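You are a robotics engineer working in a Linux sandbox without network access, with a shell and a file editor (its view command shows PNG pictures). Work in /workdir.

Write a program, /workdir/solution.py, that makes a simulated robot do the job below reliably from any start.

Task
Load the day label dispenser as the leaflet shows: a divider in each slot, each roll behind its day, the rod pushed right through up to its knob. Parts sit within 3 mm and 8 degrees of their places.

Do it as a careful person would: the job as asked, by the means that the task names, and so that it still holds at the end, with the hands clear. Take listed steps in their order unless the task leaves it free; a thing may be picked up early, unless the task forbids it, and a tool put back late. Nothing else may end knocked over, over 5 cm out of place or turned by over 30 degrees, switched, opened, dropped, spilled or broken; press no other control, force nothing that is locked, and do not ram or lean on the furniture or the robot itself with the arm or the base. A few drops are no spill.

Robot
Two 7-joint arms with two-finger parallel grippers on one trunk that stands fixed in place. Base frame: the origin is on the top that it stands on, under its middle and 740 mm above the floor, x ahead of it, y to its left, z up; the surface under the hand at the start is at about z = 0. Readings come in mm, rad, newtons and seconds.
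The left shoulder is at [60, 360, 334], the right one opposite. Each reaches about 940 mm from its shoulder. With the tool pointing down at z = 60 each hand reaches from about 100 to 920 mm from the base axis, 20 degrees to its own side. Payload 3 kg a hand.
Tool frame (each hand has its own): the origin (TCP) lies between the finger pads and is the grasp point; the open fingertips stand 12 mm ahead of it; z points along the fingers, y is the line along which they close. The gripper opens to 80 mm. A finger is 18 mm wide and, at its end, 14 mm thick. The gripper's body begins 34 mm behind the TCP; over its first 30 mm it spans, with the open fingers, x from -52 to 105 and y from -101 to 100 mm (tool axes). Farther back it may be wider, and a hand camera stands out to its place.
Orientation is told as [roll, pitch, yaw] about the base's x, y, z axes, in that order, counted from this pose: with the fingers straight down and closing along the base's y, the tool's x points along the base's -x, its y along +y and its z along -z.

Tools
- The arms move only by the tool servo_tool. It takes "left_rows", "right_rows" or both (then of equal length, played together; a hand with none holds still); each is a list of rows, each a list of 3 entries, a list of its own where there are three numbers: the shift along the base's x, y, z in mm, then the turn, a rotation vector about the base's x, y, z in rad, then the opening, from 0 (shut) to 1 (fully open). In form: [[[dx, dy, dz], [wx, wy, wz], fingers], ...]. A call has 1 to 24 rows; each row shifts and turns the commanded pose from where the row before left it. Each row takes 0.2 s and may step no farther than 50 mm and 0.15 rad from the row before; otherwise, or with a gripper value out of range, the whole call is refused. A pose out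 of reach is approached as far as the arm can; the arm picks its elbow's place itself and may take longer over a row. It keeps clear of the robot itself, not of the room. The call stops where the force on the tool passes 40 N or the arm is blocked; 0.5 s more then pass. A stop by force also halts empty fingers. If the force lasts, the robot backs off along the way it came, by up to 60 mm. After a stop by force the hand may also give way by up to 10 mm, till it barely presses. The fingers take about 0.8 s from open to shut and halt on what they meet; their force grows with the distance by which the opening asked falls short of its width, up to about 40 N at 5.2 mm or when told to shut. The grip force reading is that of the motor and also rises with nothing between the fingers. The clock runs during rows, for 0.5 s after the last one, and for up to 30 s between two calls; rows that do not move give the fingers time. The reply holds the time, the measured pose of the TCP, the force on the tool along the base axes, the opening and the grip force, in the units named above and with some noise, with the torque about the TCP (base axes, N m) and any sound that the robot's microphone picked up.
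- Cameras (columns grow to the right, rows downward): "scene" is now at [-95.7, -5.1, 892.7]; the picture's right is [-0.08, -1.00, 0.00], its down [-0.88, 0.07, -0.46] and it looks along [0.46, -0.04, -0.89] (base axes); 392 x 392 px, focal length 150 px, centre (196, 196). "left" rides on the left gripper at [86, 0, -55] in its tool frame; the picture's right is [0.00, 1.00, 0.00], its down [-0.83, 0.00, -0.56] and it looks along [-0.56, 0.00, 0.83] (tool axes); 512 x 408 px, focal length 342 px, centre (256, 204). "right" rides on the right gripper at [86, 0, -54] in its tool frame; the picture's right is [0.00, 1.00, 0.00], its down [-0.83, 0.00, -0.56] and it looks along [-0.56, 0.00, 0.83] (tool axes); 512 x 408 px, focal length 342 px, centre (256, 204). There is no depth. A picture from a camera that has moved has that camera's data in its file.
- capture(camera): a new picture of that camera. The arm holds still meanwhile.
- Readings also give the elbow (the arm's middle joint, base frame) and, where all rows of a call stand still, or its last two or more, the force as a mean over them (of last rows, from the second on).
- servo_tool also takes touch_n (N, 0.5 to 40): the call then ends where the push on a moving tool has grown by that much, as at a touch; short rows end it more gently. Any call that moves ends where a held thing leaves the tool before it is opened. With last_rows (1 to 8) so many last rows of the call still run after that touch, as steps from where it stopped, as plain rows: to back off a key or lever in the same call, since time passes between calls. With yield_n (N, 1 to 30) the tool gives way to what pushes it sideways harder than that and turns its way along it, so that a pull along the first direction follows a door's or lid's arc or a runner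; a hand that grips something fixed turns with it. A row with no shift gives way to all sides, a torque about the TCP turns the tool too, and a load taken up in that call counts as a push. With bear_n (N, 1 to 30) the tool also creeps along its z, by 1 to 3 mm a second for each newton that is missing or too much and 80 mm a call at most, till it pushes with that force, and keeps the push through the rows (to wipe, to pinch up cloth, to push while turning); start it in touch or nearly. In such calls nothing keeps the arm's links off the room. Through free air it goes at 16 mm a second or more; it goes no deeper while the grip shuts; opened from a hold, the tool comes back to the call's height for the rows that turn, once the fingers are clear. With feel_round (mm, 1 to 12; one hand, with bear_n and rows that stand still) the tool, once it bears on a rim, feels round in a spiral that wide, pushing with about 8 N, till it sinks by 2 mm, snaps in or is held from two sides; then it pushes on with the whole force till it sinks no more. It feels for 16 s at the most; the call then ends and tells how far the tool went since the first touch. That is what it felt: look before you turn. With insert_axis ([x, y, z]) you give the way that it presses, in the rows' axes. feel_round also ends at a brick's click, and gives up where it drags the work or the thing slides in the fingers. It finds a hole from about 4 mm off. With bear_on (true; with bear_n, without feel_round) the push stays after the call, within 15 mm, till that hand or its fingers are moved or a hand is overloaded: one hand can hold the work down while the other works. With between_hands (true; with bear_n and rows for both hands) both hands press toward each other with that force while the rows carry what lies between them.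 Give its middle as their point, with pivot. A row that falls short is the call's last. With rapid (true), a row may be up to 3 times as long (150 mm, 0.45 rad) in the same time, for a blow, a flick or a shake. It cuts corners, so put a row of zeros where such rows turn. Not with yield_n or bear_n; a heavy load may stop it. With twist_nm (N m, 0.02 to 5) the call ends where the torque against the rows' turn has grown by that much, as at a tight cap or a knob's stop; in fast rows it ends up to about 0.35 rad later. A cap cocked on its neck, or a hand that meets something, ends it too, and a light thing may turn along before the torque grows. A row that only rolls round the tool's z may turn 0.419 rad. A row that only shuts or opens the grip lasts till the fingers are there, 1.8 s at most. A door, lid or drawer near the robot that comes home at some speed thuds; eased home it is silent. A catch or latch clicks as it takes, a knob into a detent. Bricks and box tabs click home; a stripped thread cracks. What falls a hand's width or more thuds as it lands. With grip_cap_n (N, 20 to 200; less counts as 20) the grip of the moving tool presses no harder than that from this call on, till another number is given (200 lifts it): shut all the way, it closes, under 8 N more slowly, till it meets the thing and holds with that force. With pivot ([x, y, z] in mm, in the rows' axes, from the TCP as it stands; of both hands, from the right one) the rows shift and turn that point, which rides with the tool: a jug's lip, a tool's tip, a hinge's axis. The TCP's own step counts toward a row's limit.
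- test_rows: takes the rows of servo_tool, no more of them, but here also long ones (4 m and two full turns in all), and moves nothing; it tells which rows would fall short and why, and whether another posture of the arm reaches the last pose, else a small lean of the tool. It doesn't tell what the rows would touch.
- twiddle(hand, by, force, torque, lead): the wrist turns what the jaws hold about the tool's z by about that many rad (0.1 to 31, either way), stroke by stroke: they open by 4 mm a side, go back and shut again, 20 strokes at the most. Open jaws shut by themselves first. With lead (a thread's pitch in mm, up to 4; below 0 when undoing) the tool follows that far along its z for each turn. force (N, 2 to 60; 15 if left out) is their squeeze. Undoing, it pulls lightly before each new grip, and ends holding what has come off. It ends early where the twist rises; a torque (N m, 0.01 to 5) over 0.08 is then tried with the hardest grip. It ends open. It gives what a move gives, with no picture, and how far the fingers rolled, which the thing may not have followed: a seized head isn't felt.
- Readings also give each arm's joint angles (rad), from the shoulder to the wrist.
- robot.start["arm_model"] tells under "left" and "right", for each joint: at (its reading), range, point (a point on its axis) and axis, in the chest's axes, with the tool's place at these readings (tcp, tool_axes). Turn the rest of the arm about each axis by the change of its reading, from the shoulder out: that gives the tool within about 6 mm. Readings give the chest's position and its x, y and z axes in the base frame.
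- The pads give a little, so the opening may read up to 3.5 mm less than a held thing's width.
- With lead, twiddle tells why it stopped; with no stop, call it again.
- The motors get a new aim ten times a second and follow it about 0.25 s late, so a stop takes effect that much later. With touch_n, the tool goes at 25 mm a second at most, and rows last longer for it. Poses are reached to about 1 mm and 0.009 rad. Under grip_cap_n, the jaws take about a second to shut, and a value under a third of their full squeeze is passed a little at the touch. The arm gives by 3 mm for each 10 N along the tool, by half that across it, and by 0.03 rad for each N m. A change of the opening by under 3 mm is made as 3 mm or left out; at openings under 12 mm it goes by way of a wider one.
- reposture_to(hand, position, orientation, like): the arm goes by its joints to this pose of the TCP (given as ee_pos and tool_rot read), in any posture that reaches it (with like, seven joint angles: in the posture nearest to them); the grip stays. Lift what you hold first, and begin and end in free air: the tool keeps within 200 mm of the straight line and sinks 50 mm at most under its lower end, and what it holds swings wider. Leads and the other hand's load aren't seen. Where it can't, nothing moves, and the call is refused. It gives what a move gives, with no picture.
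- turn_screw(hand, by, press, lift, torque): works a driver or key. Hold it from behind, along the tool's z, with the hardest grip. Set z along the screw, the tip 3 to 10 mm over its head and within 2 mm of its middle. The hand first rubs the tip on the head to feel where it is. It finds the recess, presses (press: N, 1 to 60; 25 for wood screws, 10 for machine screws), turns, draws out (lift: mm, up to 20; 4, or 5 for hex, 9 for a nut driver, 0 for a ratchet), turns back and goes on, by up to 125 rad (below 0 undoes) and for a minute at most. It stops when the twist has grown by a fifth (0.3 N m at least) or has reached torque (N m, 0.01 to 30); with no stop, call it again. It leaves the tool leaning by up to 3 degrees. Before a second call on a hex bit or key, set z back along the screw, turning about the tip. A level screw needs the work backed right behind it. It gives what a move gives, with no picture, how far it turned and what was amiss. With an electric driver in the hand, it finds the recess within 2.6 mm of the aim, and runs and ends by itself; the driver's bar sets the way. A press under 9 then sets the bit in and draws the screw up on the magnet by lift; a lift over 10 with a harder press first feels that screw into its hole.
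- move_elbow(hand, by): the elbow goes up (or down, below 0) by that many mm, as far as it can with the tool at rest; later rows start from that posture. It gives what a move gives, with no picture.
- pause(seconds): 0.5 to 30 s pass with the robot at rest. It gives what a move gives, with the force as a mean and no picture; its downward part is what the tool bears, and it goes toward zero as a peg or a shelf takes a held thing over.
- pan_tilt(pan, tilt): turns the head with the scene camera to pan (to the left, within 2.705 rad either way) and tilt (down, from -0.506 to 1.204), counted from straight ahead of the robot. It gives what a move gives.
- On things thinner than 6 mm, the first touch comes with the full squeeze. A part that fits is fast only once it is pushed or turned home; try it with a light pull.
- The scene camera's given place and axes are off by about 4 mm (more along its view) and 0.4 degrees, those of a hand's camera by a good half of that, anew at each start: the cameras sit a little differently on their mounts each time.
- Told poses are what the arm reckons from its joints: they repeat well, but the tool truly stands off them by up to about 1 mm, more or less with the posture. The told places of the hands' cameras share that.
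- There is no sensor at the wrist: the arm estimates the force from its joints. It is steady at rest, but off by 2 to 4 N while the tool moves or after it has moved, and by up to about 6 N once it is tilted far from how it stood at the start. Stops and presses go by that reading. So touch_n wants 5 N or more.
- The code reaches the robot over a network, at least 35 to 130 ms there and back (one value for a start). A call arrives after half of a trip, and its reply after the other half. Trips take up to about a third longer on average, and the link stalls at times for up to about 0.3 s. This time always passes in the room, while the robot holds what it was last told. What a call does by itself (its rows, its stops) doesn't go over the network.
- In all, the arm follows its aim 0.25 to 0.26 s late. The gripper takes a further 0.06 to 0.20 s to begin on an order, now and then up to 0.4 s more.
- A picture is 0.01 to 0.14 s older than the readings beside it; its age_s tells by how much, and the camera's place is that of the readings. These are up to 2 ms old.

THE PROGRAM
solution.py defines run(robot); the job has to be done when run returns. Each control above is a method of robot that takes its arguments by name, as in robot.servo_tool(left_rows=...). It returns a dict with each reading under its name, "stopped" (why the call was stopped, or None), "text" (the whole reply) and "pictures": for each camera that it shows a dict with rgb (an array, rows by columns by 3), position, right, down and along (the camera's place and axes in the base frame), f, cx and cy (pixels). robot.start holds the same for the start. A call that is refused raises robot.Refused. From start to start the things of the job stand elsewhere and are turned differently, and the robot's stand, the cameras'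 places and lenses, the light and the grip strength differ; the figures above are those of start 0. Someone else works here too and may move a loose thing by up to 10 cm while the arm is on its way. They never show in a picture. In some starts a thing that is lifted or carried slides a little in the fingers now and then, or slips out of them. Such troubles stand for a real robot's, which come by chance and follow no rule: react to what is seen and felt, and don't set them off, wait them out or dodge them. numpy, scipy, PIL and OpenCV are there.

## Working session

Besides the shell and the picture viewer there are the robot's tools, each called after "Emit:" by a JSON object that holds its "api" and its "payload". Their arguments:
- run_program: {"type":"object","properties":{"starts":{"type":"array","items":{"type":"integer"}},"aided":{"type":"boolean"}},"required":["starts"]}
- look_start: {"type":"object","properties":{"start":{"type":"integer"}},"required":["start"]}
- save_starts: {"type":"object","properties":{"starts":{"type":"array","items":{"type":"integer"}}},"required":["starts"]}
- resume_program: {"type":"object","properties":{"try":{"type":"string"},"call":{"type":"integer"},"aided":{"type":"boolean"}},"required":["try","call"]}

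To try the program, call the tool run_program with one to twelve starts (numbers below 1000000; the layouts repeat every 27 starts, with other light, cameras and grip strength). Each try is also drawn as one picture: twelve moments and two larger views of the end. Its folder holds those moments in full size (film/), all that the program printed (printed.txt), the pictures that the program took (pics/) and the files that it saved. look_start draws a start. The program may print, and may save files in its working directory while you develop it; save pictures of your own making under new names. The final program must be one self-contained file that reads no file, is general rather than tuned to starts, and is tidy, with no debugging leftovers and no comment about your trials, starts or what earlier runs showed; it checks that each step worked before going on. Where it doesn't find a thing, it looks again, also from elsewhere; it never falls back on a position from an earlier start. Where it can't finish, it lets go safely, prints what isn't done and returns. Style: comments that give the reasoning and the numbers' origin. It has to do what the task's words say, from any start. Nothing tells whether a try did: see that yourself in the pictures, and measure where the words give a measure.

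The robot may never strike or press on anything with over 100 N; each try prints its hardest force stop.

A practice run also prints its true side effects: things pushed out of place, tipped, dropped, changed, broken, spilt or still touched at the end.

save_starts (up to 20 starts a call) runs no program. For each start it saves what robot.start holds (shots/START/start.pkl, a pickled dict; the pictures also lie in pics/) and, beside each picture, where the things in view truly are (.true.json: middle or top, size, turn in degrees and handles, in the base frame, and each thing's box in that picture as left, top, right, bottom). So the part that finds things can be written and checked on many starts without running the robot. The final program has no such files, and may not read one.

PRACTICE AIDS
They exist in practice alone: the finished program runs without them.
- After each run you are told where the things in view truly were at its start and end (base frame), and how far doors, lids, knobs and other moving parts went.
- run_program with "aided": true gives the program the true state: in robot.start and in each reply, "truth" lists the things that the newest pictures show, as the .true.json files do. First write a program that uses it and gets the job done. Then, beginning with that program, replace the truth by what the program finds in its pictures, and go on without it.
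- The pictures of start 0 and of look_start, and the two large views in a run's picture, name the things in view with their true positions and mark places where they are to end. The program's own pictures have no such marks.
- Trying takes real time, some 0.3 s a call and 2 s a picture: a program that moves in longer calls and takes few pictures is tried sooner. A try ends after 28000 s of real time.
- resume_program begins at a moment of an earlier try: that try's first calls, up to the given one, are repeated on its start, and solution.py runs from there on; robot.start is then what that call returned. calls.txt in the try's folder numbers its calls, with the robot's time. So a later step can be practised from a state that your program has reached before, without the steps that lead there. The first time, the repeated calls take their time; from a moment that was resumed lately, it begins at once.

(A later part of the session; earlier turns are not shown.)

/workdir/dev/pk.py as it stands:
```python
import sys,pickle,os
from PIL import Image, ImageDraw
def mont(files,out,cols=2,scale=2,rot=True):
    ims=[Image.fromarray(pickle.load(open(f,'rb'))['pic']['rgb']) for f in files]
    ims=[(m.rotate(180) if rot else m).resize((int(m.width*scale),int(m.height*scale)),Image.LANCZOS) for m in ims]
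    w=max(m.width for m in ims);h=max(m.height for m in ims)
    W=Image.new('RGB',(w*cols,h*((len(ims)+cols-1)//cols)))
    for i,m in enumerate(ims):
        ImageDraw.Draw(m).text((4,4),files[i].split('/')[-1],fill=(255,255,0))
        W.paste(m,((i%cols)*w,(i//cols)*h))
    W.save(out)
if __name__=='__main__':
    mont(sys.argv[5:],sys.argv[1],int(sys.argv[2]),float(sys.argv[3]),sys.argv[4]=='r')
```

View /tmp/a.png

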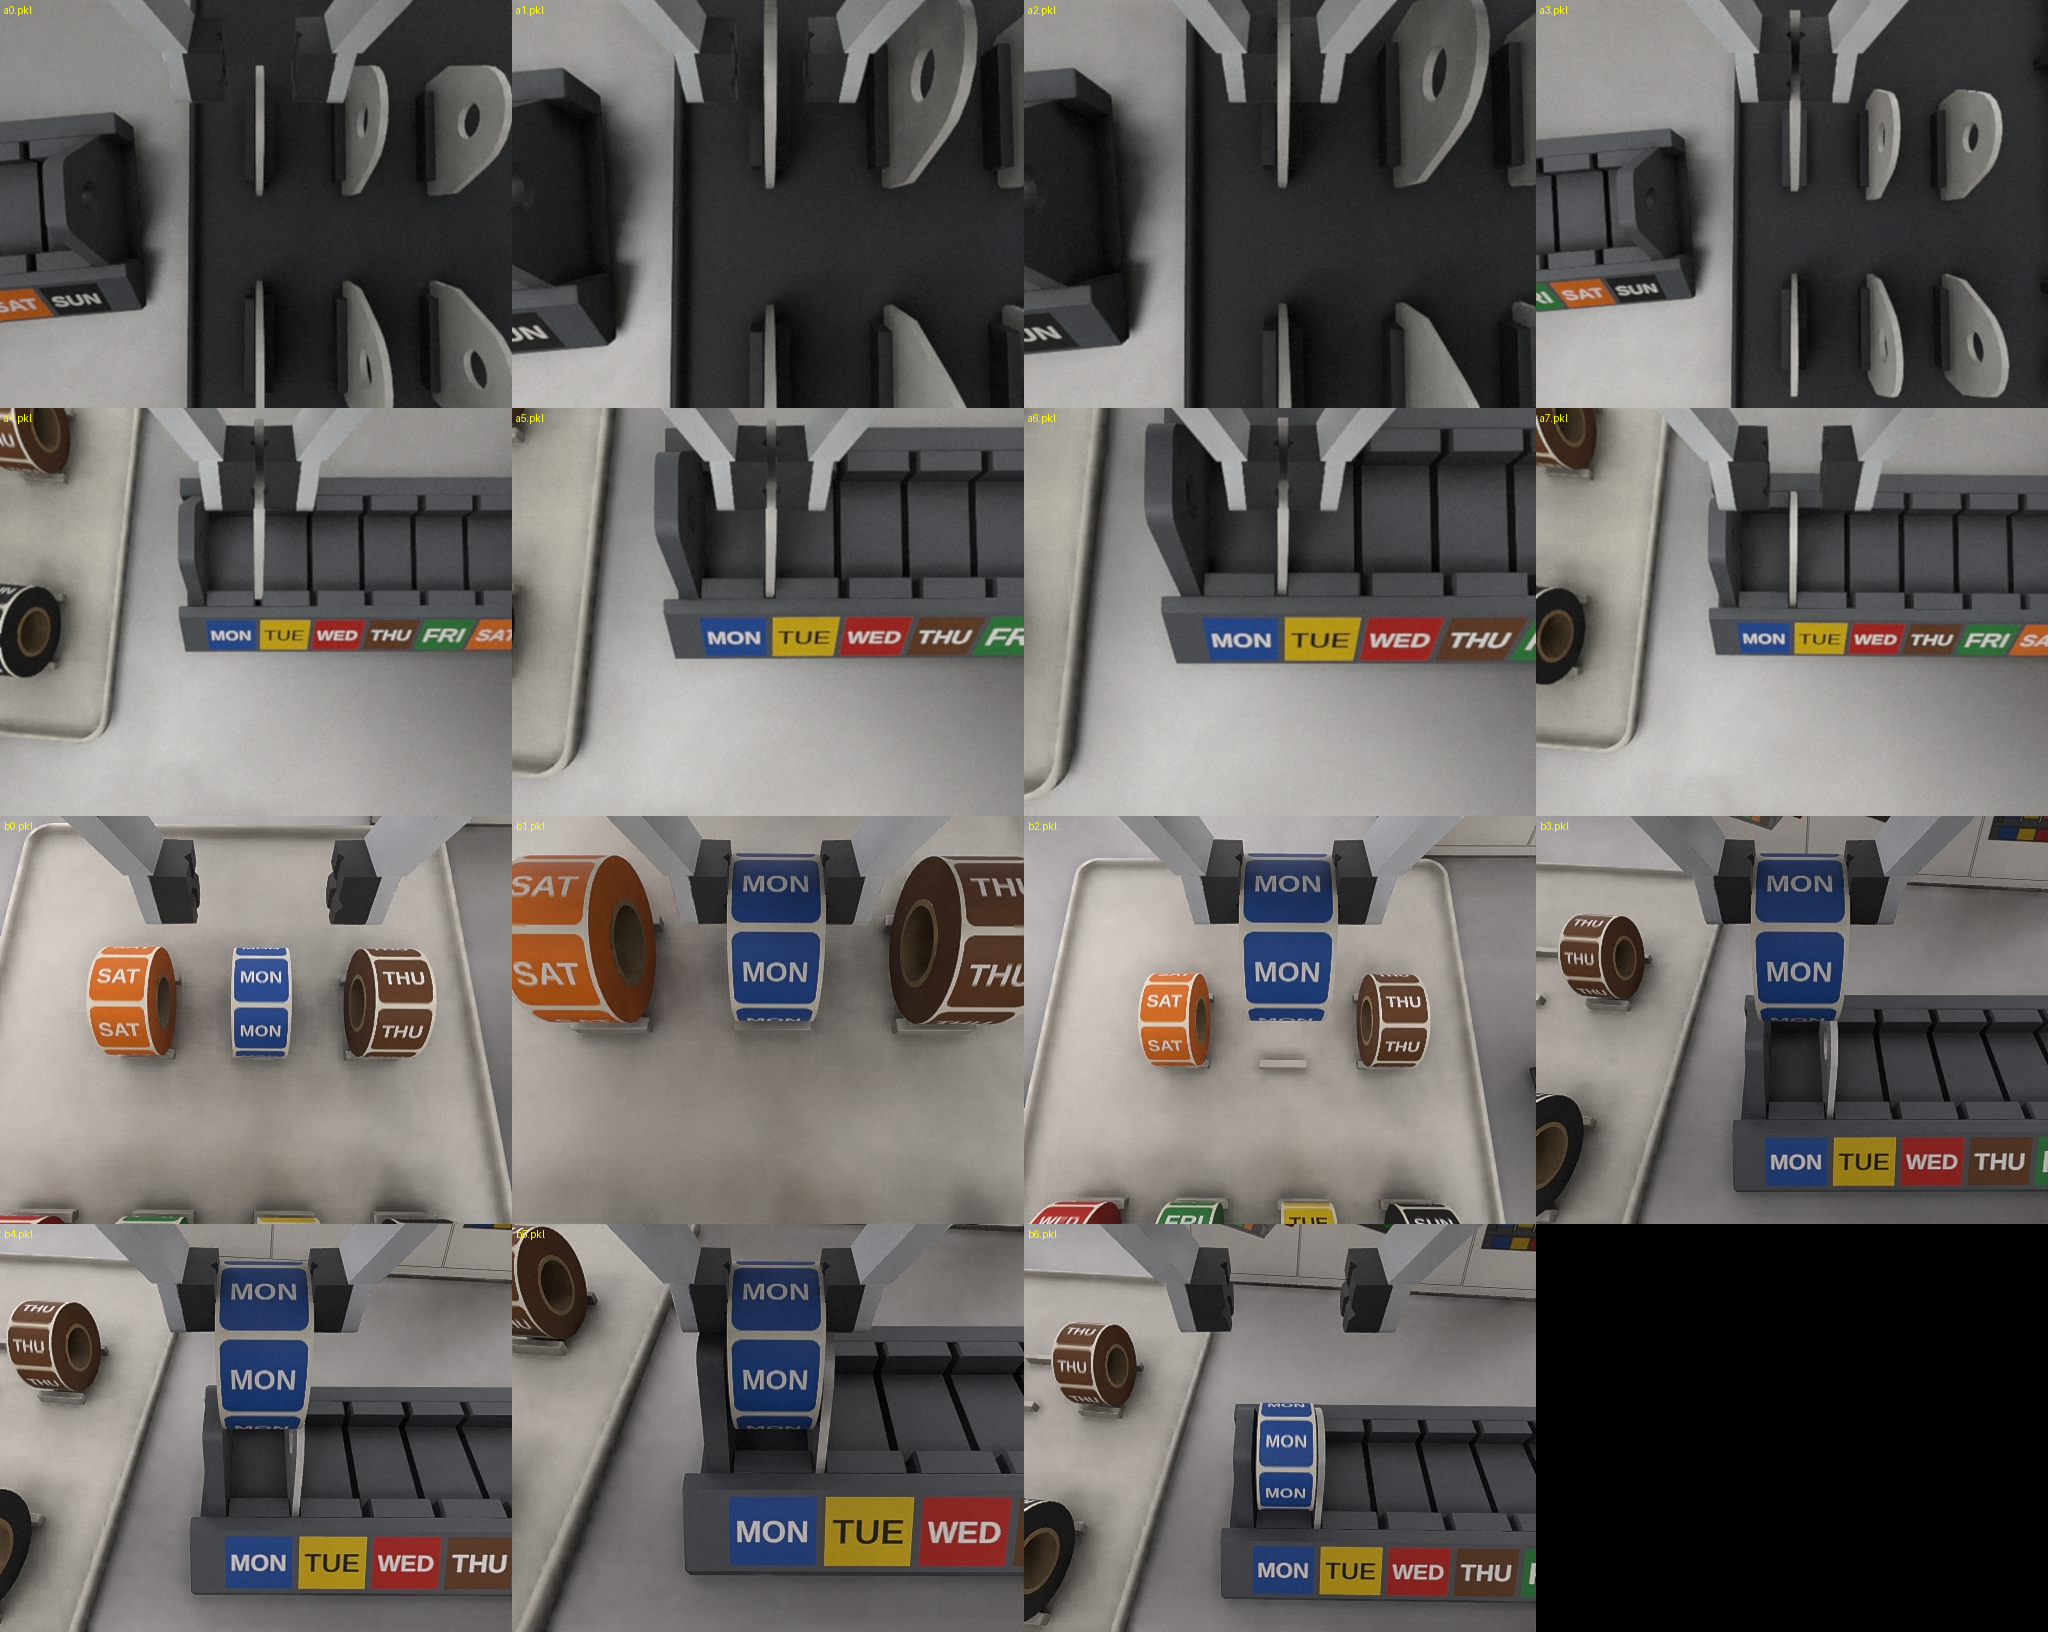

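```bash
cd /workdir && cat > dev/aided.py <<'EOF'
import numpy as np, pickle
from scipy.spatial.transform import Rotation as Rot
R0 = np.diag([-1.0, 1.0, -1.0])
def rot(rpy): return Rot.from_euler('xyz', rpy).as_matrix() @ R0
DAYS=['monday','tuesday','wednesday','thursday','friday','saturday','sunday']
class Bot:
    def __init__(s, robot):
        s.r = robot; s.last = robot.start; s.open = {'left':1.0,'right':1.0}
        s.cmd={h:(s.pos(h),s.R(h)) for h in s.open}; s.known={}; s.T=robot.start['truth']
    def pos(s,h): return np.array(s.last[h+'_ee_pos'],float)
    def R(s,h): return rot(s.last[h+'_tool_rot'])
    def move(s,h,p=None,R=None,op=None,step=45,**kw):
        P0,Rc=s.cmd[h]
        if R is None: R=Rc
        if p is None: p=P0
        if op is not None: s.open[h]=op/80
        p=np.array(p,float);d=p-P0; w=Rot.from_matrix(R@Rc.T).as_rotvec()
        n=int(max(1,np.ceil(np.linalg.norm(d)/step),np.ceil(np.linalg.norm(w)/0.14)))
        rows=[[(d/n).tolist(),(w/n).tolist(),s.open[h]]]*n
        s.cmd[h]=(p,R)
        for i in range(0,n,24):
            s.last=s.r.servo_tool(**{h+'_rows':rows[i:i+24]},**kw)
            s.T=s.last['truth']
            extra=[l for l in s.last['text'].split('\n') if not l.startswith(('left','right','chest','head','time'))]
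            if extra: print('   !',h,extra,s.last[h+'_force'])
            if s.last['stopped'] or np.linalg.norm(s.pos(h)-p)>4 and i+24>=n:
                print('   short',h,np.round(p-s.pos(h),1)); s.cmd[h]=(s.pos(h),s.R(h)); return False
        return True
    def cap(s,c,name=None):
        r=s.r.capture(camera=c); s.T=r['truth']
        if name: pickle.dump({'pic':r['pictures'][c],'truth':r.get('truth'),'hand':c,'read':{k:v for k,v in s.last.items() if k not in('pictures','truth')}},open(name+'.pkl','wb'))
    def get(s,name,near=None):
        l=[t for t in s.T if name in t['name']]
        if not l: return None
        if near is not None: l.sort(key=lambda t:np.linalg.norm(np.array(t['centre'])-near))
        return l[0]
    def rel(s,h,name,tag):
        t=s.get(name,s.pos(h))
        if t: print('   ',tag,name,'rel',np.round(t['centre']-s.pos(h),0),'yaw',t['yaw'],'tilt',t['tilt'],'w',s.last[h+'_gripper_width'],'g',s.last[h+'_grip_force'],'t',s.last['time_s'])
        else: print('   ',tag,name,'unseen')
        return t
    def disp(s):
        t=s.get('label dispenser')
        if t:
            if s.known.get('d')!=(t['centre'],t['yaw']): print('DISP',t['centre'],t['yaw'])
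            s.known['d']=(t['centre'],t['yaw'])
        c,y=s.known['d']; th=np.radians(y+90); Rd=Rot.from_euler('z',th).as_matrix()
        return np.array([c[0],c[1],0])+Rd@[9.3,0,0],Rd,th
def run(robot):
    b=Bot(robot)
    b.disp()
    b.move('left',b.pos('left')+[0,100,80]); b.move('left',[420,330,280],rot([0,0.4,0]))
    h='right'
    b.move(h,b.pos(h)*[1,1,0]+[0,-60,360]); b.move(h,[400,-345,270],rot([0,0.55,0]),16); b.cap(h,'ov')
    dv=sorted([t['centre'] for t in b.T if t['name']=='roll divider'],key=lambda c:(-round(c[0]/50),-c[1]))
    for k,c in enumerate(dv):
        print('divider',k,c)
        b.move(h,[c[0]+10,c[1],125],rot([0,0.55,0]),16); b.cap(h)
        t=b.get('divider',np.array(c)); 
        if t['centre']!=c: print('MOVED',c,t)
        c=np.array(t['centre']);R=rot([0,0.55,np.radians(t['yaw']+90)])
        b.move(h,c+[0,0,70],R); b.move(h,c+[0,0,21],R,step=15); b.move(h,op=0); b.rel(h,'divider','shut')
        b.move(h,c+[0,0,45],step=8); b.rel(h,'divider','out')
        b.move(h,c+[0,0,115]); b.rel(h,'divider','up')
        O,Rd,th=b.disp(); R=rot([0,0.55,th]); S=O+Rd@[0,82.5-33*k,37]
        b.move(h,S+[0,0,115],R); b.cap(h,'dv%d'%k); t=b.rel(h,'divider','over')
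        if b.last[h+'_gripper_width']<1: print('LOST',t); b.move(h,op=16); continue
        O,Rd,th=b.disp(); R=rot([0,0.55,th]); S=O+Rd@[0,82.5-33*k,37]
        off=b.pos(h)-t['centre']; off[:2]*=(abs(off[:2])>1.2)
        b.move(h,S+off+[0,0,32],R,step=20); b.rel(h,'divider','low')
        b.move(h,S+off+[0,0,0],R,step=4,touch_n=10); b.rel(h,'divider','in')
        b.move(h,op=16); b.move(h,S+[0,0,100]); t=b.get('divider',S); print('   placed',np.round(Rd.T@(t['centre']-S),1),t['tilt'])
    b.move(h,[420,-380,250],rot([0,0.5,0]))
    h='left'
    b.move(h,[390,220,250],rot([0,0.5,0]),42); b.cap(h,'ovl')
    for k,day in enumerate(DAYS):
        b.move(h,[370,220,220],rot([0,0.5,0]),42); b.cap(h)
        c=b.get(day)['centre']; print(day,c)
        b.move(h,np.array(c)+[25,0,110],rot([0,0.5,0])); b.cap(h); t=b.get(day)
        if t['centre']!=c: print('MOVED',c,t)
        c=np.array(t['centre']);R=rot([0,0.5,np.radians(t['yaw']+90)]); G=c-24*R[:,2]
        b.move(h,G+[0,0,45],R); b.move(h,G,R,step=15); b.move(h,op=0); b.rel(h,day,'shut')
        b.move(h,G+[0,0,100],step=25); b.rel(h,day,'up')
        O,Rd,th=b.disp(); R=rot([0,0.1,th]); S=O+Rd@[0,99-33*k,45]
        b.move(h,S+[0,0,105],R); b.cap(h,'rl%d'%k); t=b.rel(h,day,'over')
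        if b.last[h+'_gripper_width']<10: print('LOST',t); b.move(h,op=42); continue
        O,Rd,th=b.disp(); R=rot([0,0.1,th]); S=O+Rd@[0,99-33*k,45]
        off=Rd.T@(b.pos(h)-t['centre']); off[1]=0; off[2]=0; S=S+Rd@off
        b.move(h,S+[0,0,85],R,step=20)
        b.move(h,S+[0,0,41],R,step=6,touch_n=8); b.rel(h,day,'in')
        b.move(h,op=36); b.move(h,S+[0,0,105]); t=b.get(day); print('   placed',np.round(Rd.T@(t['centre']-S+Rd@off),1),t['yaw'])
    b.move(h,[400,250,250],rot([0,0.3,0]))
    h='right'
    b.move(h,[400,-450,250],rot([0,0.55,0]),30); b.cap(h,'rod0'); t=b.get('rod'); print(t)
    yaw=np.radians(t['yaw']); tip=-np.array([np.cos(yaw),np.sin(yaw),0]); c=np.array(t['centre'],float)
    a=np.arctan2(tip[1],tip[0]); 
    if a>2.8: a-=2*np.pi
    G=c-tip*10; G[2]=max(G[2],17.5); R=rot([0,0,a])
    b.move(h,G+[0,0,100],rot([0,0,a/2]));b.move(h,G+[0,0,80],R); b.cap(h,'rod1'); b.move(h,G,R,step=15); b.move(h,op=0); b.rel(h,'rod','shut')
    b.move(h,G+[0,0,70],step=20); b.cap(h,'rod2'); b.rel(h,'rod','up')
    O,Rd,th=b.disp(); R=rot([0,0,th+np.pi/2]); ax=Rd[:,1]; H=O+Rd@[0,-121,45.5]
    b.move(h,H-ax*175+[0,0,50],rot([0,0,(a+th+np.pi/2)/2]))
    b.move(h,H-ax*175+[0,0,50],R); t=b.rel(h,'rod','over')
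    dz=b.pos(h)[2]-t['centre'][2]
    b.move(h,H-ax*165+[0,0,dz],R,step=20); b.cap(h,'rod3'); b.rel(h,'rod','front')
    b.move(h,H-ax*130+[0,0,dz],R,step=5,touch_n=8); b.cap(h,'rod4');b.rel(h,'rod','started'); b.disp()
    b.move(h,H-ax*25+[0,0,dz],R,step=5,touch_n=8); b.cap(h,'rod5');b.rel(h,'rod','half'); b.disp()
    b.move(h,op=36); print(b.get('rod'))
    b.move(h,H-ax*25+[0,0,45]); b.move(h,H-ax*175+[0,0,45],op=0); b.cap(h,'rod6'); b.move(h,H-ax*175+[0,0,3],step=20)
    for s in (120,80,50,42,38,35,33,31):
        b.move(h,H-ax*s+[0,0,3],step=5,touch_n=10); t=b.get('rod'); O,Rd,th=b.disp(); print(s,np.round(Rd.T@(t['centre']-O),1),t['yaw'],t['tilt'],b.last[h+'_force'])
    b.move(h,H-ax*60+[0,0,3]);b.move(h,H-ax*60+[0,0,100],op=80); b.cap(h,'rod7')
    b.move(h,O+[30,0,180],rot([0,0.4,th])); b.cap(h,'end')
    O,Rd,th=b.disp()
    for t in b.T:
        if 'roll' in t['name'] and 'tray' not in t['name'] or 'rod' in t['name']: print(t['name'],np.round(Rd.T@(t['centre']-O),1),t['yaw'],t['tilt'])
EOF
cp dev/aided.py solution.py
```

```text
(no output)
```

Emit:
{"api": "run_program", "payload": {"starts": [26], "aided": true}}

```text
start 26: the program ran to its end; ended at 266 s after 220 calls; force stops 0; side effects: none; picture: runs/007_start26/film.png
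truly, at the start (base frame, mm): day label dispenser middle [291.0, -96.0, 33.0], turned -85.0 degrees; monday label roll middle [357.0, 198.0, 31.0], turned -90.0 degrees; tuesday label roll middle [232.0, 186.0, 31.0], turned -90.0 degrees; wednesday label roll middle [232.0, 302.0, 31.0], turned -90.0 degrees; thursday label roll middle [357.0, 136.0, 31.0], turned -90.0 degrees; friday label roll middle [232.0, 244.0, 31.0], turned -90.0 degrees; saturday label roll middle [357.0, 260.0, 31.0], turned -90.0 degrees; sunday label roll middle [232.0, 128.0, 31.0], turned -90.0 degrees; roll divider middle [232.0, -295.0, 36.0], turned -90.0 degrees; roll divider middle [232.0, -345.0, 36.0], turned -90.0 degrees; roll divider middle [232.0, -395.0, 36.0], turned -90.0 degrees; roll divider middle [347.0, -295.0, 36.0], turned -90.0 degrees; roll divider middle [347.0, -345.0, 36.0], turned -90.0 degrees; roll divider middle [347.0, -395.0, 36.0], turned -90.0 degrees; dispenser rod middle [327.0, -470.0, 18.0], turned 180.0 degrees; day label leaflet middle [597.0, -90.0, 133.0], turned -90.0 degrees
truly, at the end (base frame, mm): day label dispenser middle [282.0, -5.0, 33.0], turned -85.0 degrees; monday label roll middle [280.0, 96.0, 45.0], turned -85.0 degrees; tuesday label roll middle [285.0, 61.0, 45.0], turned -85.0 degrees; wednesday label roll middle [286.0, 30.0, 45.0], turned -85.0 degrees; thursday label roll middle [291.0, -5.0, 45.0], turned -85.0 degrees; friday label roll middle [294.0, -39.0, 45.0], turned -85.0 degrees; saturday label roll middle [298.0, -71.0, 45.0], turned -85.0 degrees; sunday label roll middle [298.0, -103.0, 45.0], turned -85.0 degrees; roll divider middle [292.0, -21.0, 38.0], turned -85.0 degrees; roll divider middle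 [295.0, -54.0, 37.0], turned -85.0 degrees; roll divider middle [297.0, -86.0, 37.0], turned -85.0 degrees; roll divider middle [277.0, 77.0, 47.0], turned -85.0 degrees; roll divider middle [286.0, 45.0, 37.0], turned -85.0 degrees; roll divider middle [289.0, 13.0, 39.0], turned -85.0 degrees; dispenser rod middle [300.0, -126.0, 44.0], turned -87.0 degrees; white roll tray middle [326.0, 269.0, 6.0], turned -90.0 degrees
 right ["stopped in row 3 (right hand): the force on the tool changed by as much as was asked; the commanded pose now lies on the row's line, as far along as the tool got"] [-1.7, 2.3, 0.4]
   short right [-8.8 94.7 -0.1]
DISP [290.0, -85.0, 33.0] -85.0
50 [  -0.2 -125.3   44. ] -85.0 4 [-1.7, 2.3, 0.4]
   ! right ["stopped in row 3 (right hand): the force on the tool changed by as much as was asked; the commanded pose now lies on the row's line, as far along as the tool got"] [-2.3, 1.7, 3.5]
   short right [ -9.4 100.4  -0.3]
DISP [290.0, -82.0, 33.0] -85.0
42 [  -1.2 -125.2   44. ] -85.0 4 [-2.3, 1.7, 3.5]
   ! right ["stopped in row 3 (right hand): the force on the tool changed by as much as was asked; the commanded pose now lies on the row's line, as far along as the tool got"] [-1.2, 1.2, 0.7]
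   short right [ -9.4 101.1  -0.4]
DISP [289.0, -78.0, 33.0] -85.0
38 [  -1.1 -124.2   44. ] -85.0 4 [-1.2, 1.2, 0.7]
   ! right ["stopped in row 3 (right hand): the force on the tool changed by as much as was asked; the commanded pose now lies on the row's line, as far along as the tool got"] [-1.5, 0.8, 2.5]
   short right [-9.1 99.7 -0.5]
DISP [289.0, -75.0, 33.0] -85.0
35 [  -1.1 -124.2   44. ] -85.0 4 [-1.5, 0.8, 2.5]
   ! right ["stopped in row 3 (right hand): the force on the tool changed by as much as was asked; the commanded pose now lies on the row's line, as far along as the tool got"] [-0.3, 1.8, 2.5]
   short right [-9.2 99.4 -0.2]
DISP [289.0, -72.0, 33.0] -85.0
33 [  -2.2 -125.1   44. ] -85.0 4 [-0.3, 1.8, 2.5]
   ! right ["stopped in row 3 (right hand): the force on the tool changed by as much as was asked; the commanded pose now lies on the row's line, as far along as the tool got"] [-0.4, 1.1, -0.3]
   short right [-9.5 96.7 -0.3]
DISP [288.0, -66.0, 33.0] -85.0
31 [  -1.1 -124.2   44. ] -85.0 4 [-0.4, 1.1, -0.3]
DISP [282.0, -5.0, 33.0] -85.0
monday label roll [ -2.5 100.8  45. ] -85.0 25
tuesday label roll [-0.6 65.5 45. ] -85.0 25
wednesday label roll [-2.3 34.5 45. ] -85.0 28
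thursday label roll [-0.3 -0.8 45. ] -85.0 16
friday label roll [ -0.3 -34.9  45. ] -85.0 18
saturday label roll [  0.9 -67.1  45. ] -85.0 15
sunday label roll [ -1.9 -99.   45. ] -85.0 24
roll divider [ -0.7 -16.8  38. ] -85.0 1
roll divider [ -0.6 -49.9  37. ] -85.0 0
roll divider [ -1.4 -82.   37. ] -85.0 0
roll divider [-7.1 82.1 47. ] -85.0 25
roll divider [-1.  49.5 37. ] -85.0 0
roll divider [-0.8 17.3 39. ] -85.0 2
dispenser rod [  -1.9 -122.1   44. ] -87.0 3
```

```bash
cd /workdir; R=$(ls -d runs/* | tail -1); cat $R/printed.txt | cut -c1-200;  python3 dev/pk.py /tmp/a.png 3 1.2 r $R/rod*.pkl $R/end.pkl
```

```text
DISP [291.0, -96.0, 33.0] -85.0
divider 0 [347.0, -295.0, 36.0]
    shut divider rel [  1.  -0. -22.] yaw -90.0 tilt 0 w 2.7 g 44.3 t 10.7
    out divider rel [  0.  -0. -22.] yaw -90.0 tilt 0 w 2.7 g 43.8 t 12.0
    up divider rel [  1.  -0. -21.] yaw -90.0 tilt 0 w 2.7 g 44.3 t 13.0
    over divider rel [  1.  -0. -22.] yaw -85.0 tilt 0 w 2.7 g 44.3 t 15.0
    low divider rel [  0.   1. -21.] yaw -85.0 tilt 0 w 2.7 g 44.3 t 16.6
   ! right ["stopped in row 4 (right hand): the force on the tool changed by as much as was asked; the commanded pose now lies on the row's line, as far along as the tool got"] [-0.1, 1.6, 2.0]
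   short right [  0.4  -0.4 -23.1]
    in divider rel [  0.   1. -22.] yaw -85.0 tilt 0 w 2.7 g 43.8 t 18.0
   placed [-7.   0.6 10. ] 25
divider 1 [347.0, -345.0, 36.0]
    shut divider rel [ -0.   1. -21.] yaw -90.0 tilt 0 w 2.7 g 44.3 t 26.1
    out divider rel [ -0.   1. -21.] yaw -90.0 tilt 0 w 2.7 g 43.7 t 27.3
    up divider rel [ -1.   0. -21.] yaw -90.0 tilt 0 w 2.7 g 43.9 t 28.3
    over divider rel [ -0.  -0. -22.] yaw -85.0 tilt 0 w 2.7 g 44.3 t 30.3
    low divider rel [ -0.   0. -21.] yaw -85.0 tilt 0 w 2.7 g 43.8 t 31.9
    in divider rel [ -0.  -0. -21.] yaw -85.0 tilt 0 w 2.7 g 43.5 t 34.1
   placed [ 0.1  0.9 -0. ] 0
divider 2 [347.0, -395.0, 36.0]
    shut divider rel [  0.   0. -21.] yaw -90.0 tilt 0 w 2.7 g 43.9 t 41.9
    out divider rel [  0.   0. -21.] yaw -90.0 tilt 0 w 2.7 g 44.0 t 43.2
    up divider rel [ -0.   0. -22.] yaw -90.0 tilt 0 w 2.7 g 43.9 t 44.2
    over divider rel [  0.   0. -21.] yaw -85.0 tilt 0 w 2.7 g 44.0 t 46.4
    low divider rel [  0.  -0. -21.] yaw -85.0 tilt 0 w 2.7 g 44.1 t 48.0
   ! right ["stopped in row 4 (right hand): the force on the tool changed by as much as was asked; the commanded pose now lies on the row's line, as far along as the tool got"] [0.1, 1.5, -0.4]
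   short right [  0.    0.1 -23.4]
    in divider rel [  0.  -0. -21.] yaw -85.0 tilt 0 w 2.7 g 44.3 t 49.4
   placed [-4.8  0.2 15. ] 10
divider 3 [232.0, -295.0, 36.0]
    shut divider rel [  0.  -0. -21.] yaw -90.0 tilt 0 w 2.7 g 43.9 t 56.6
    out divider rel [  1.   0. -21.] yaw -90.0 tilt 0 w 2.7 g 44.3 t 57.8
    up divider rel [  0.  -0. -21.] yaw -90.0 tilt 0 w 2.7 g 43.9 t 58.8
    over divider rel [  0.   1. -21.] yaw -85.0 tilt 0 w 2.7 g 43.3 t 60.6
    low divider rel [  0.   1. -20.] yaw -85.0 tilt 0 w 2.7 g 43.7 t 62.1
    in divider rel [  1.   0. -20.] yaw -85.0 tilt 0 w 2.7 g 44.1 t 64.4
   placed [-0.6  0.7 -0. ] 0
divider 4 [232.0, -345.0, 36.0]
    shut divider rel [  0.  -0. -22.] yaw -90.0 tilt 0 w 2.7 g 43.6 t 72.1
    out divider rel [  1.  -0. -22.] yaw -90.0 tilt 0 w 2.7 g 43.9 t 73.3
    up divider rel [  1.   1. -22.] yaw -90.0 tilt 0 w 2.7 g 43.0 t 74.3
    over divider rel [  0.   0. -22.] yaw -85.0 tilt 0 w 2.7 g 43.6 t 75.9
    low divider rel [  0.   0. -21.] yaw -85.0 tilt 0 w 2.7 g 44.1 t 77.5
    in divider rel [  0.   0. -21.] yaw -85.0 tilt 0 w 2.7 g 44.0 t 79.7
   placed [-0.5  0.5 -0. ] 0
divider 5 [232.0, -395.0, 36.0]
    shut divider rel [  0.   0. -21.] yaw -90.0 tilt 0 w 2.7 g 44.4 t 87.3
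    out divider rel [ -0.   0. -32.] yaw -90.0 tilt 1 w 3.1 g 0.0 t 88.5
    up divider rel [  0.  -0. -33.] yaw -90.0 tilt 1 w 2.4 g 43.8 t 89.5
    over divider rel [  1.   0. -32.] yaw -85.0 tilt 1 w 2.4 g 44.2 t 91.3
    low divider rel [ -1.   0. -32.] yaw -85.0 tilt 1 w 2.4 g 44.1 t 92.7
    in divider rel [ -0.  -0. -32.] yaw -85.0 tilt 1 w 2.4 g 44.6 t 94.9
   placed [ 0.6  0.3 -0. ] 0
monday [357.0, 198.0, 31.0]
    shut monday rel [-12.   0. -21.] yaw -90.0 tilt 0 w 25.8 g 44.2 t 106.4
    up monday rel [-12.  -0. -21.] yaw -90.0 tilt 0 w 25.8 g 43.9 t 108.0
    over monday rel [ -2.  -0. -23.] yaw -85.0 tilt 23 w 25.8 g 43.5 t 109.6
   ! left ["stopped in row 8 (left hand): the force on the tool changed by as much as was asked; the commanded pose now lies on the row's line, as far along as the tool got"] [-0.7, -0.4, 1.5]
   short left [ 0.1  0.4 -3.6]
    in monday rel [ -3.  -0. -24.] yaw -85.0 tilt 23 w 25.8 g 43.8 t 113.4
   placed [ 0.3 -0.5 -0. ] -85.0
tuesday [232.0, 186.0, 31.0]
    shut tuesday rel [-12.   1. -21.] yaw -90.0 tilt 0 w 25.8 g 44.2 t 123.1
    up tuesday rel [-12.   0. -21.] yaw -90.0 tilt 0 w 25.8 g 43.9 t 124.7
    over tuesday rel [ -3.   0. -24.] yaw -85.0 tilt 23 w 25.8 g 43.7 t 126.5
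   ! left ["stopped in row 8 (left hand): the force on the tool changed by as much as was asked; the commanded pose now lies on the row's line, as far along as the tool got"] [0.7, -0.9, 2.7]
   short left [-0.1  0.2 -3.5]
    in tuesday rel [ -2.  -1. -30.] yaw -85.0 tilt 24 w 25.5 g 44.2 t 130.4
   placed [ 1.6  1.3 -0. ] -85.0
wednesday [232.0, 302.0, 31.0]
    shut wednesday rel [-12.   0. -21.] yaw -90.0 tilt 0 w 25.8 g 44.2 t 139.3
    up wednesday rel [-12.   0. -21.] yaw -90.0 tilt 0 w 25.8 g 44.2 t 140.9
    over wednesday rel [ -3.   0. -25.] yaw -85.0 tilt 23 w 25.8 g 44.4 t 143.3
   ! left ["stopped in row 8 (left hand): the force on the tool changed by as much as was asked; the commanded pose now lies on the row's line, as far along as the tool got"] [2.8, -0.8, 0.3]
   short left [-1.7  0.3 -4.6]
    in wednesday rel [ -3.  -1. -25.] yaw -85.0 tilt 23 w 25.8 g 44.1 t 147.2
   placed [ 1.5 -0.8 -0. ] -85.0
thursday [357.0, 136.0, 31.0]
    shut thursday rel [-11.   0. -22.] yaw -90.0 tilt 0 w 25.8 g 43.8 t 156.4
    up thursday rel [-11.   0. -22.] yaw -90.0 tilt 0 w 25.8 g 43.7 t 158.0
    over thursday rel [ -1.   0. -24.] yaw -85.0 tilt 23 w 25.8 g 44.6 t 160.6
    in thursday rel [ -2.   1. -24.] yaw -85.0 tilt 23 w 25.8 g 43.9 t 164.3
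   placed [ 1.8  1.  -0. ] -85.0
friday [232.0, 244.0, 31.0]
    shut friday rel [-10.   0. -21.] yaw -90.0 tilt 0 w 25.8 g 44.1 t 174.4
    up friday rel [-10.  -0. -22.] yaw -90.0 tilt 0 w 25.8 g 44.3 t 176.1
    over friday rel [ -1.  -0. -24.] yaw -85.0 tilt 23 w 25.8 g 44.0 t 178.5
    in friday rel [ -1.  -0. -24.] yaw -85.0 tilt 23 w 25.8 g 44.1 t 182.0
   placed [ 1.  2. -0.] -85.0
saturday [357.0, 260.0, 31.0]
    shut saturday rel [-10.   0. -22.] yaw -90.0 tilt 0 w 25.8 g 44.6 t 191.8
    up saturday rel [-10.   0. -22.] yaw -90.0 tilt 0 w 25.8 g 43.6 t 193.5
    over saturday rel [ -0.   0. -25.] yaw -85.0 tilt 23 w 25.8 g 44.0 t 196.9
   ! left ["stopped in row 4 (left hand): the force on the tool changed by as much as was asked; the commanded pose now lies on the row's line, as far along as the tool got"] [2.8, 0.2, -0.3]
   short left [  0.7  -1.5 -33.4]
    in saturday rel [ -0.   0. -24.] yaw -85.0 tilt 23 w 25.8 g 43.8 t 199.6
   placed [-0.9  1.  -0. ] -85.0
sunday [232.0, 128.0, 31.0]
    shut sunday rel [-11.   0. -21.] yaw -90.0 tilt 0 w 25.8 g 43.8 t 210.4
    up sunday rel [-11.   0. -21.] yaw -90.0 tilt 0 w 25.8 g 43.9 t 212.1
    over sunday rel [ -2.   0. -24.] yaw -85.0 tilt 23 w 25.8 g 44.1 t 214.3
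    in sunday rel [ -2.   0. -24.] yaw -85.0 tilt 23 w 25.8 g 43.6 t 217.8
   placed [ 2.2  0.6 -0. ] -85.0
{'name': 'dispenser rod', 'centre': [327.0, -470.0, 18.0], 'size': [282.0, 24.0, 24.0], 'yaw': 180.0, 'tilt': 0, 'foot_top_z': [6.0, 30.0]}
    shut rod rel [10. -0. -0.] yaw 180.0 tilt 0 w 9.2 g 44.4 t 230.0
    up rod rel [ 9.  0. -1.] yaw 180.0 tilt 0 w 9.2 g 43.9 t 231.8
    over rod rel [ 0.  9. -1.] yaw -85.0 tilt 0 w 9.2 g 43.7 t 235.5
    front rod rel [-0. 10. -0.] yaw -85.0 tilt 0 w 9.2 g 44.1 t 236.8
    started rod rel [-0. 10.  0.] yaw -85.0 tilt 0 w 9.2 g 43.9 t 238.9
    half rod rel [-0. 10. -1.] yaw -85.0 tilt 0 w 9.2 g 44.4 t 244.1
{'name': 'dispenser rod', 'centre': [313.0, -230.0, 43.0], 'size': [282.0, 24.0, 24.0], 'yaw': -85.0, 'tilt': 4, 'foot_top_z': [22.0, 64.0]}
   ! right ["stopped in row 7 (right hand): the force on the tool changed by as much as was asked; the commanded pose now lies on the row's line, as far along as the tool got"] [-1.8, 1.1, 1.0]
   short right [-3.3 31.6  0.2]
DISP [291.0, -90.0, 33.0] -85.0
120 [  -0.2 -125.3   44. ] -85.0 4 [-1.8, 1.1, 1.0]
   ! right ["stopped in row 3 (right hand): the force on the tool changed by as much as was asked; the commanded pose now lies on the row's line, as far along as the tool got"] [-1.8, 2.9, 2.3]
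   short right [-6.3 67.9 -0.2]
DISP [291.0, -88.0, 33.0] -85.0
80 [  -1.1 -124.2   44. ] -85.0 4 [-1.8, 2.9, 2.3]
   ! right ["stopped in row 3 (right hand): the force on the tool changed by as much as was asked; the commanded pose now lies on the row's line, as far along as the tool got"] [-1.7, 2.3, 0.4]
   short right [-8.8 94.7 -0.1]
DISP [290.0, -85.0, 33.0] -85.0
50 [  -0.2 -125.3   44. ] -85.0 4 [-1.7, 2.3, 0.4]
   ! right ["stopped in row 3 (right hand): the force on the tool changed by as much as was asked; the commanded pose now lies on the row's line, as far along as the tool got"] [-2.3, 1.7, 3.5]
   short right [ -9.4 100.4  -0.3]
DISP [290.0, -82.0, 33.0] -85.0
42 [  -1.2 -125.2   44. ] -85.0 4 [-2.3, 1.7, 3.5]
   ! right ["stopped in row 3 (right hand): the force on the tool changed by as much as was asked; the commanded pose now lies on the row's line, as far along as the tool got"] [-1.2, 1.2, 0.7]
   short right [ -9.4 101.1  -0.4]
DISP [289.0, -78.0, 33.0] -85.0
38 [  -1.1 -124.2   44. ] -85.0 4 [-1.2, 1.2, 0.7]
   ! right ["stopped in row 3 (right hand): the force on the tool changed by as much as was asked; the commanded pose now lies on the row's line, as far along as the tool got"] [-1.5, 0.8, 2.5]
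   short right [-9.1 99.7 -0.5]
DISP [289.0, -75.0, 33.0] -85.0
35 [  -1.1 -124.2   44. ] -85.0 4 [-1.5, 0.8, 2.5]
   ! right ["stopped in row 3 (right hand): the force on the tool changed by as much as was asked; the commanded pose now lies on the row's line, as far along as the tool got"] [-0.3, 1.8, 2.5]
   short right [-9.2 99.4 -0.2]
DISP [289.0, -72.0, 33.0] -85.0
33 [  -2.2 -125.1   44. ] -85.0 4 [-0.3, 1.8, 2.5]
   ! right ["stopped in row 3 (right hand): the force on the tool changed by as much as was asked; the commanded pose now lies on the row's line, as far along as the tool got"] [-0.4, 1.1, -0.3]
   short right [-9.5 96.7 -0.3]
DISP [288.0, -66.0, 33.0] -85.0
31 [  -1.1 -124.2   44. ] -85.0 4 [-0.4, 1.1, -0.3]
DISP [282.0, -5.0, 33.0] -85.0
monday label roll [ -2.5 100.8  45. ] -85.0 25
tuesday label roll [-0.6 65.5 45. ] -85.0 25
wednesday label roll [-2.3 34.5 45. ] -85.0 28
thursday label roll [-0.3 -0.8 45. ] -85.0 16
friday label roll [ -0.3 -34.9  45. ] -85.0 18
saturday label roll [  0.9 -67.1  45. ] -85.0 15
sunday label roll [ -1.9 -99.   45. ] -85.0 24
roll divider [ -0.7 -16.8  38. ] -85.0 1
roll divider [ -0.6 -49.9  37. ] -85.0 0
roll divider [ -1.4 -82.   37. ] -85.0 0
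roll divider [-7.1 82.1 47. ] -85.0 25
roll divider [-1.  49.5 37. ] -85.0 0
roll divider [-0.8 17.3 39. ] -85.0 2
dispenser rod [  -1.9 -122.1   44. ] -87.0 3
```

View /tmp/a.png

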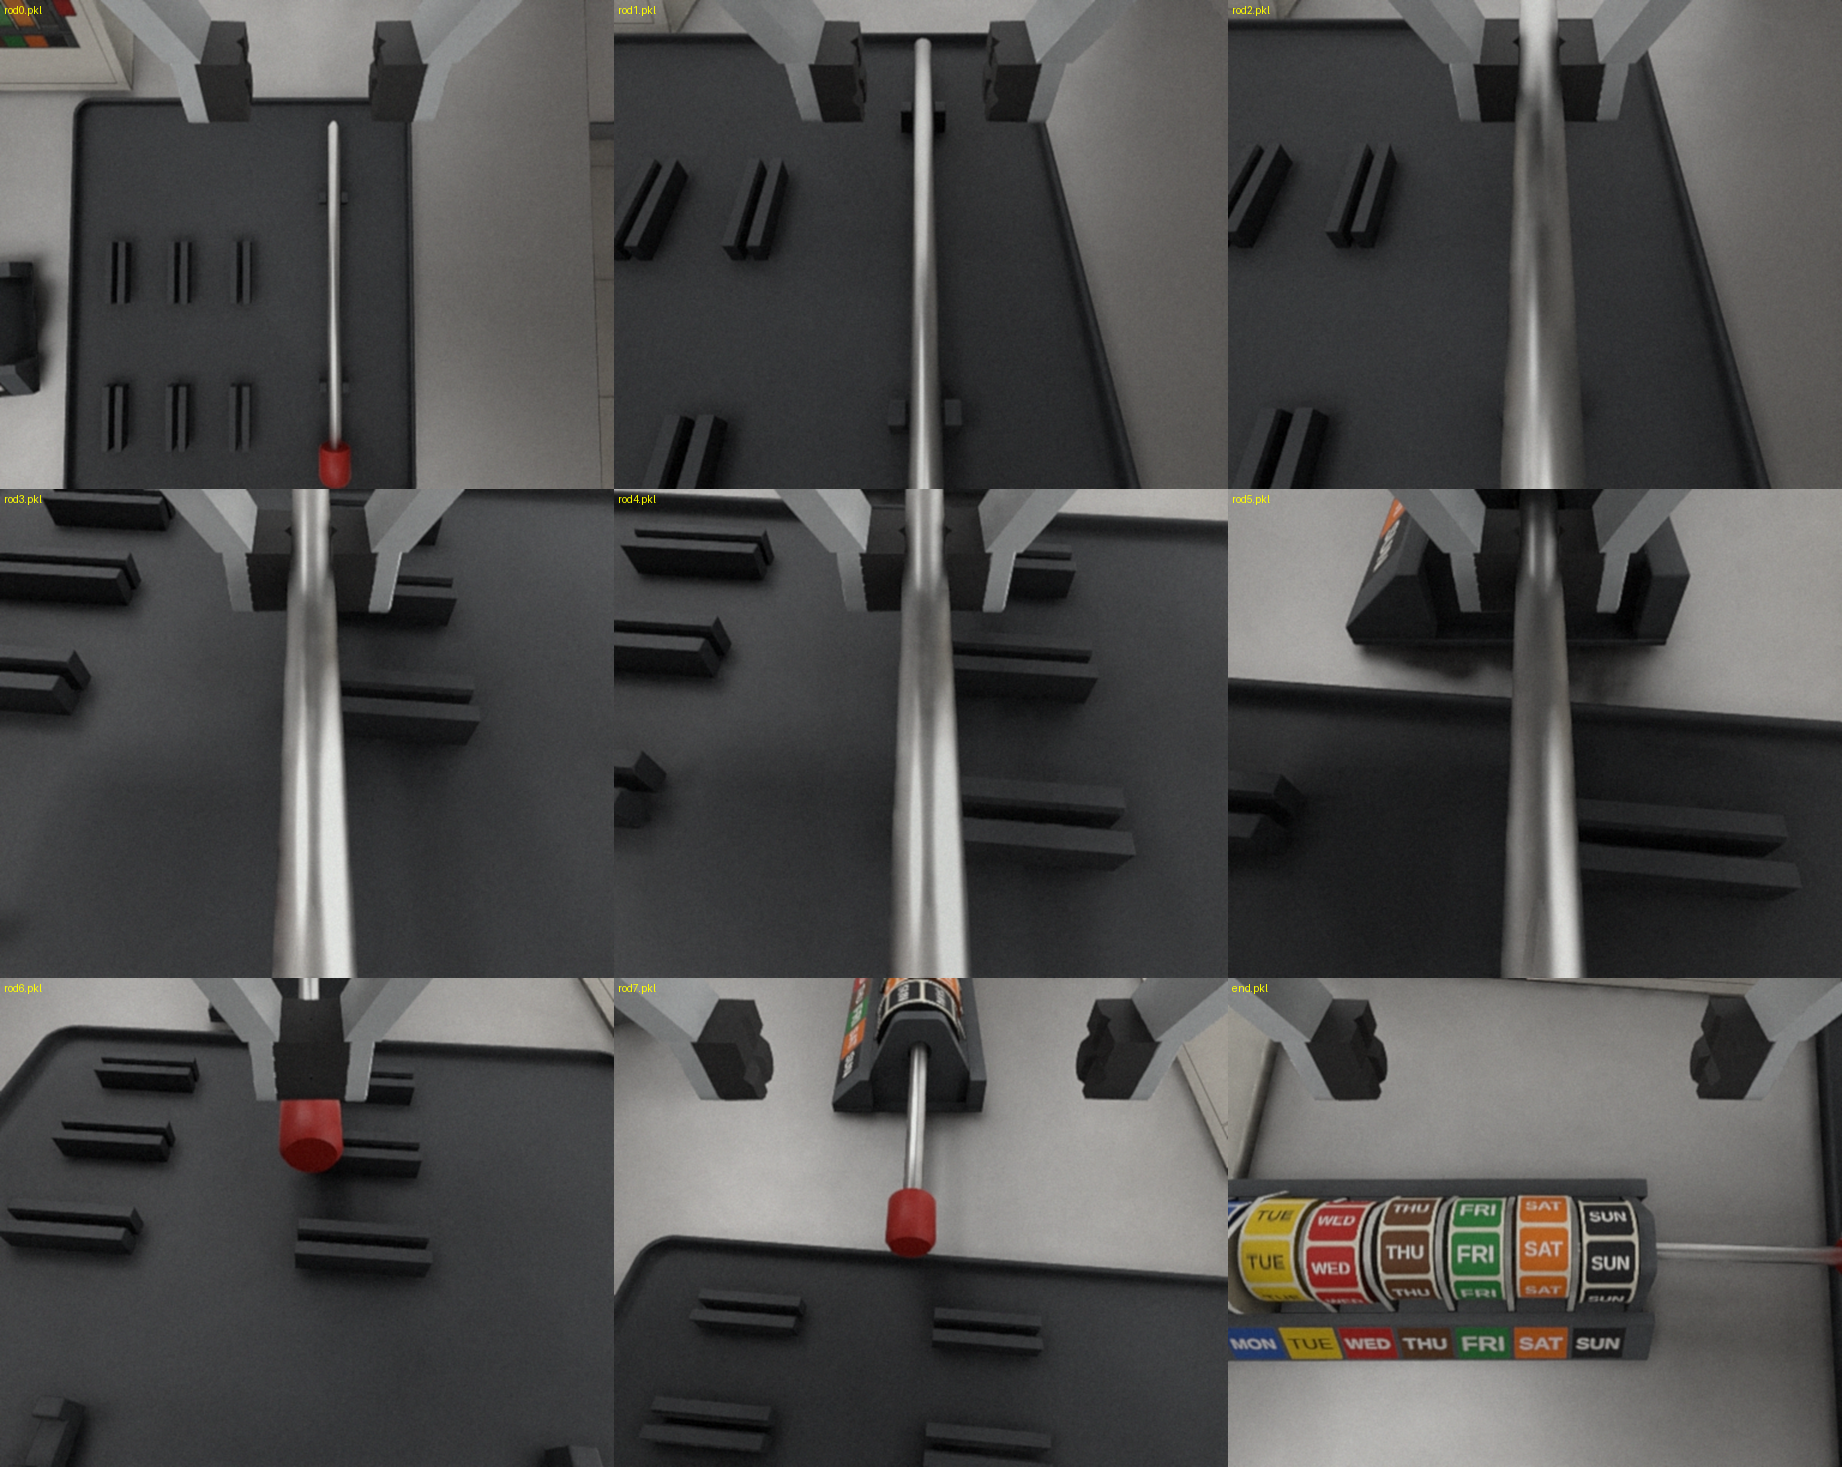

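```bash
cd /workdir && python3 - <<'EOF'
s=open('dev/aided.py').read()
s=s.replace("Rd@[9.3,0,0]","Rd@[8.9,0,0]")
s=s.replace("""        b.move(h,S+off+[0,0,0],R,step=4,touch_n=10); b.rel(h,'divider','in')
""","""        b.move(h,S+off+[0,0,-1],R,step=4,touch_n=10); t=b.rel(h,'divider','in')
        if t['centre'][2]>50:
            off=b.pos(h)-S-[0,0,t['centre'][2]-37]; off[:2]*=(abs(off[:2])>1.2)
            C=Rd@[-33,0,-32]   # front lower corner from the centre
            def pose(dx,z,a):
                Q=Rot.from_rotvec(-Rd[:,1]*a).as_matrix()
                return S+C+Rd@[dx,0,z-5]+Q@(off-C),Q@R
            b.move(h,*pose(2.5,34,0.14)); b.move(h,*pose(2.5,26,0.14),step=3); b.rel(h,'divider','c1'); print(b.last[h+'_force'])
            b.move(h,*pose(-1.2,26,0.14),step=2);b.rel(h,'divider','c2'); print(b.last[h+'_force'])
            b.move(h,*pose(-1.5,26,0.07));b.move(h,*pose(-1.5,26,0.0));b.rel(h,'divider','c3'); print(b.last[h+'_force'])
            b.move(h,*pose(-0.5,4,0.0),step=4,touch_n=10); b.rel(h,'divider','in2'); O,Rd,th=b.disp();S=O+Rd@[0,82.5-33*k,37]
""")
s=s.replace("G=c-tip*10;","G=c-tip*24;").replace("H-ax*175+[0,0,50]","H-ax*190+[0,0,50]").replace("H-ax*165+","H-ax*180+").replace("H-ax*130+","H-ax*145+").replace("H-ax*25+","H-ax*16+").replace("H-ax*175+[0,0,45]","H-ax*160+[0,0,45]").replace("H-ax*175+[0,0,3]","H-ax*160+[0,0,3]")
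s=s.replace("for s in (120,80,50,42,38,35,33,31):","for s in (80,42,35,31):")
s=s.replace("b.move(h,H-ax*60+[0,0,3]);b.move(h,H-ax*60+[0,0,100],op=80)","b.move(h,b.pos(h)-ax*20);b.move(h,b.pos(h)+[0,0,100],op=80)")
s=s.replace("extra=[l for l","extra=[l[:60] for l")
s=s.replace("    for k,day in enumerate(DAYS):","    for k,day in enumerate(DAYS):")
s=s.replace("print('LOST',t); b.move(h,op=16); continue","print('LOST',t); b.move(h,op=16); b.move(h,[380,-250,280],rot([0,0.5,0])); b.cap(h,'lostd%d'%k); print([t for t in b.T if 'roll divider' in t['name']]); continue")
s=s.replace("print('LOST',t); b.move(h,op=42); continue","print('LOST',t); b.move(h,op=42); b.move(h,[380,100,280],rot([0,0.5,0])); b.cap(h,'lostr%d'%k); print(b.get(day)); continue")
open('dev/aided.py','w').write(s)
EOF
cp dev/aided.py solution.py
```

```text
(no output)
```

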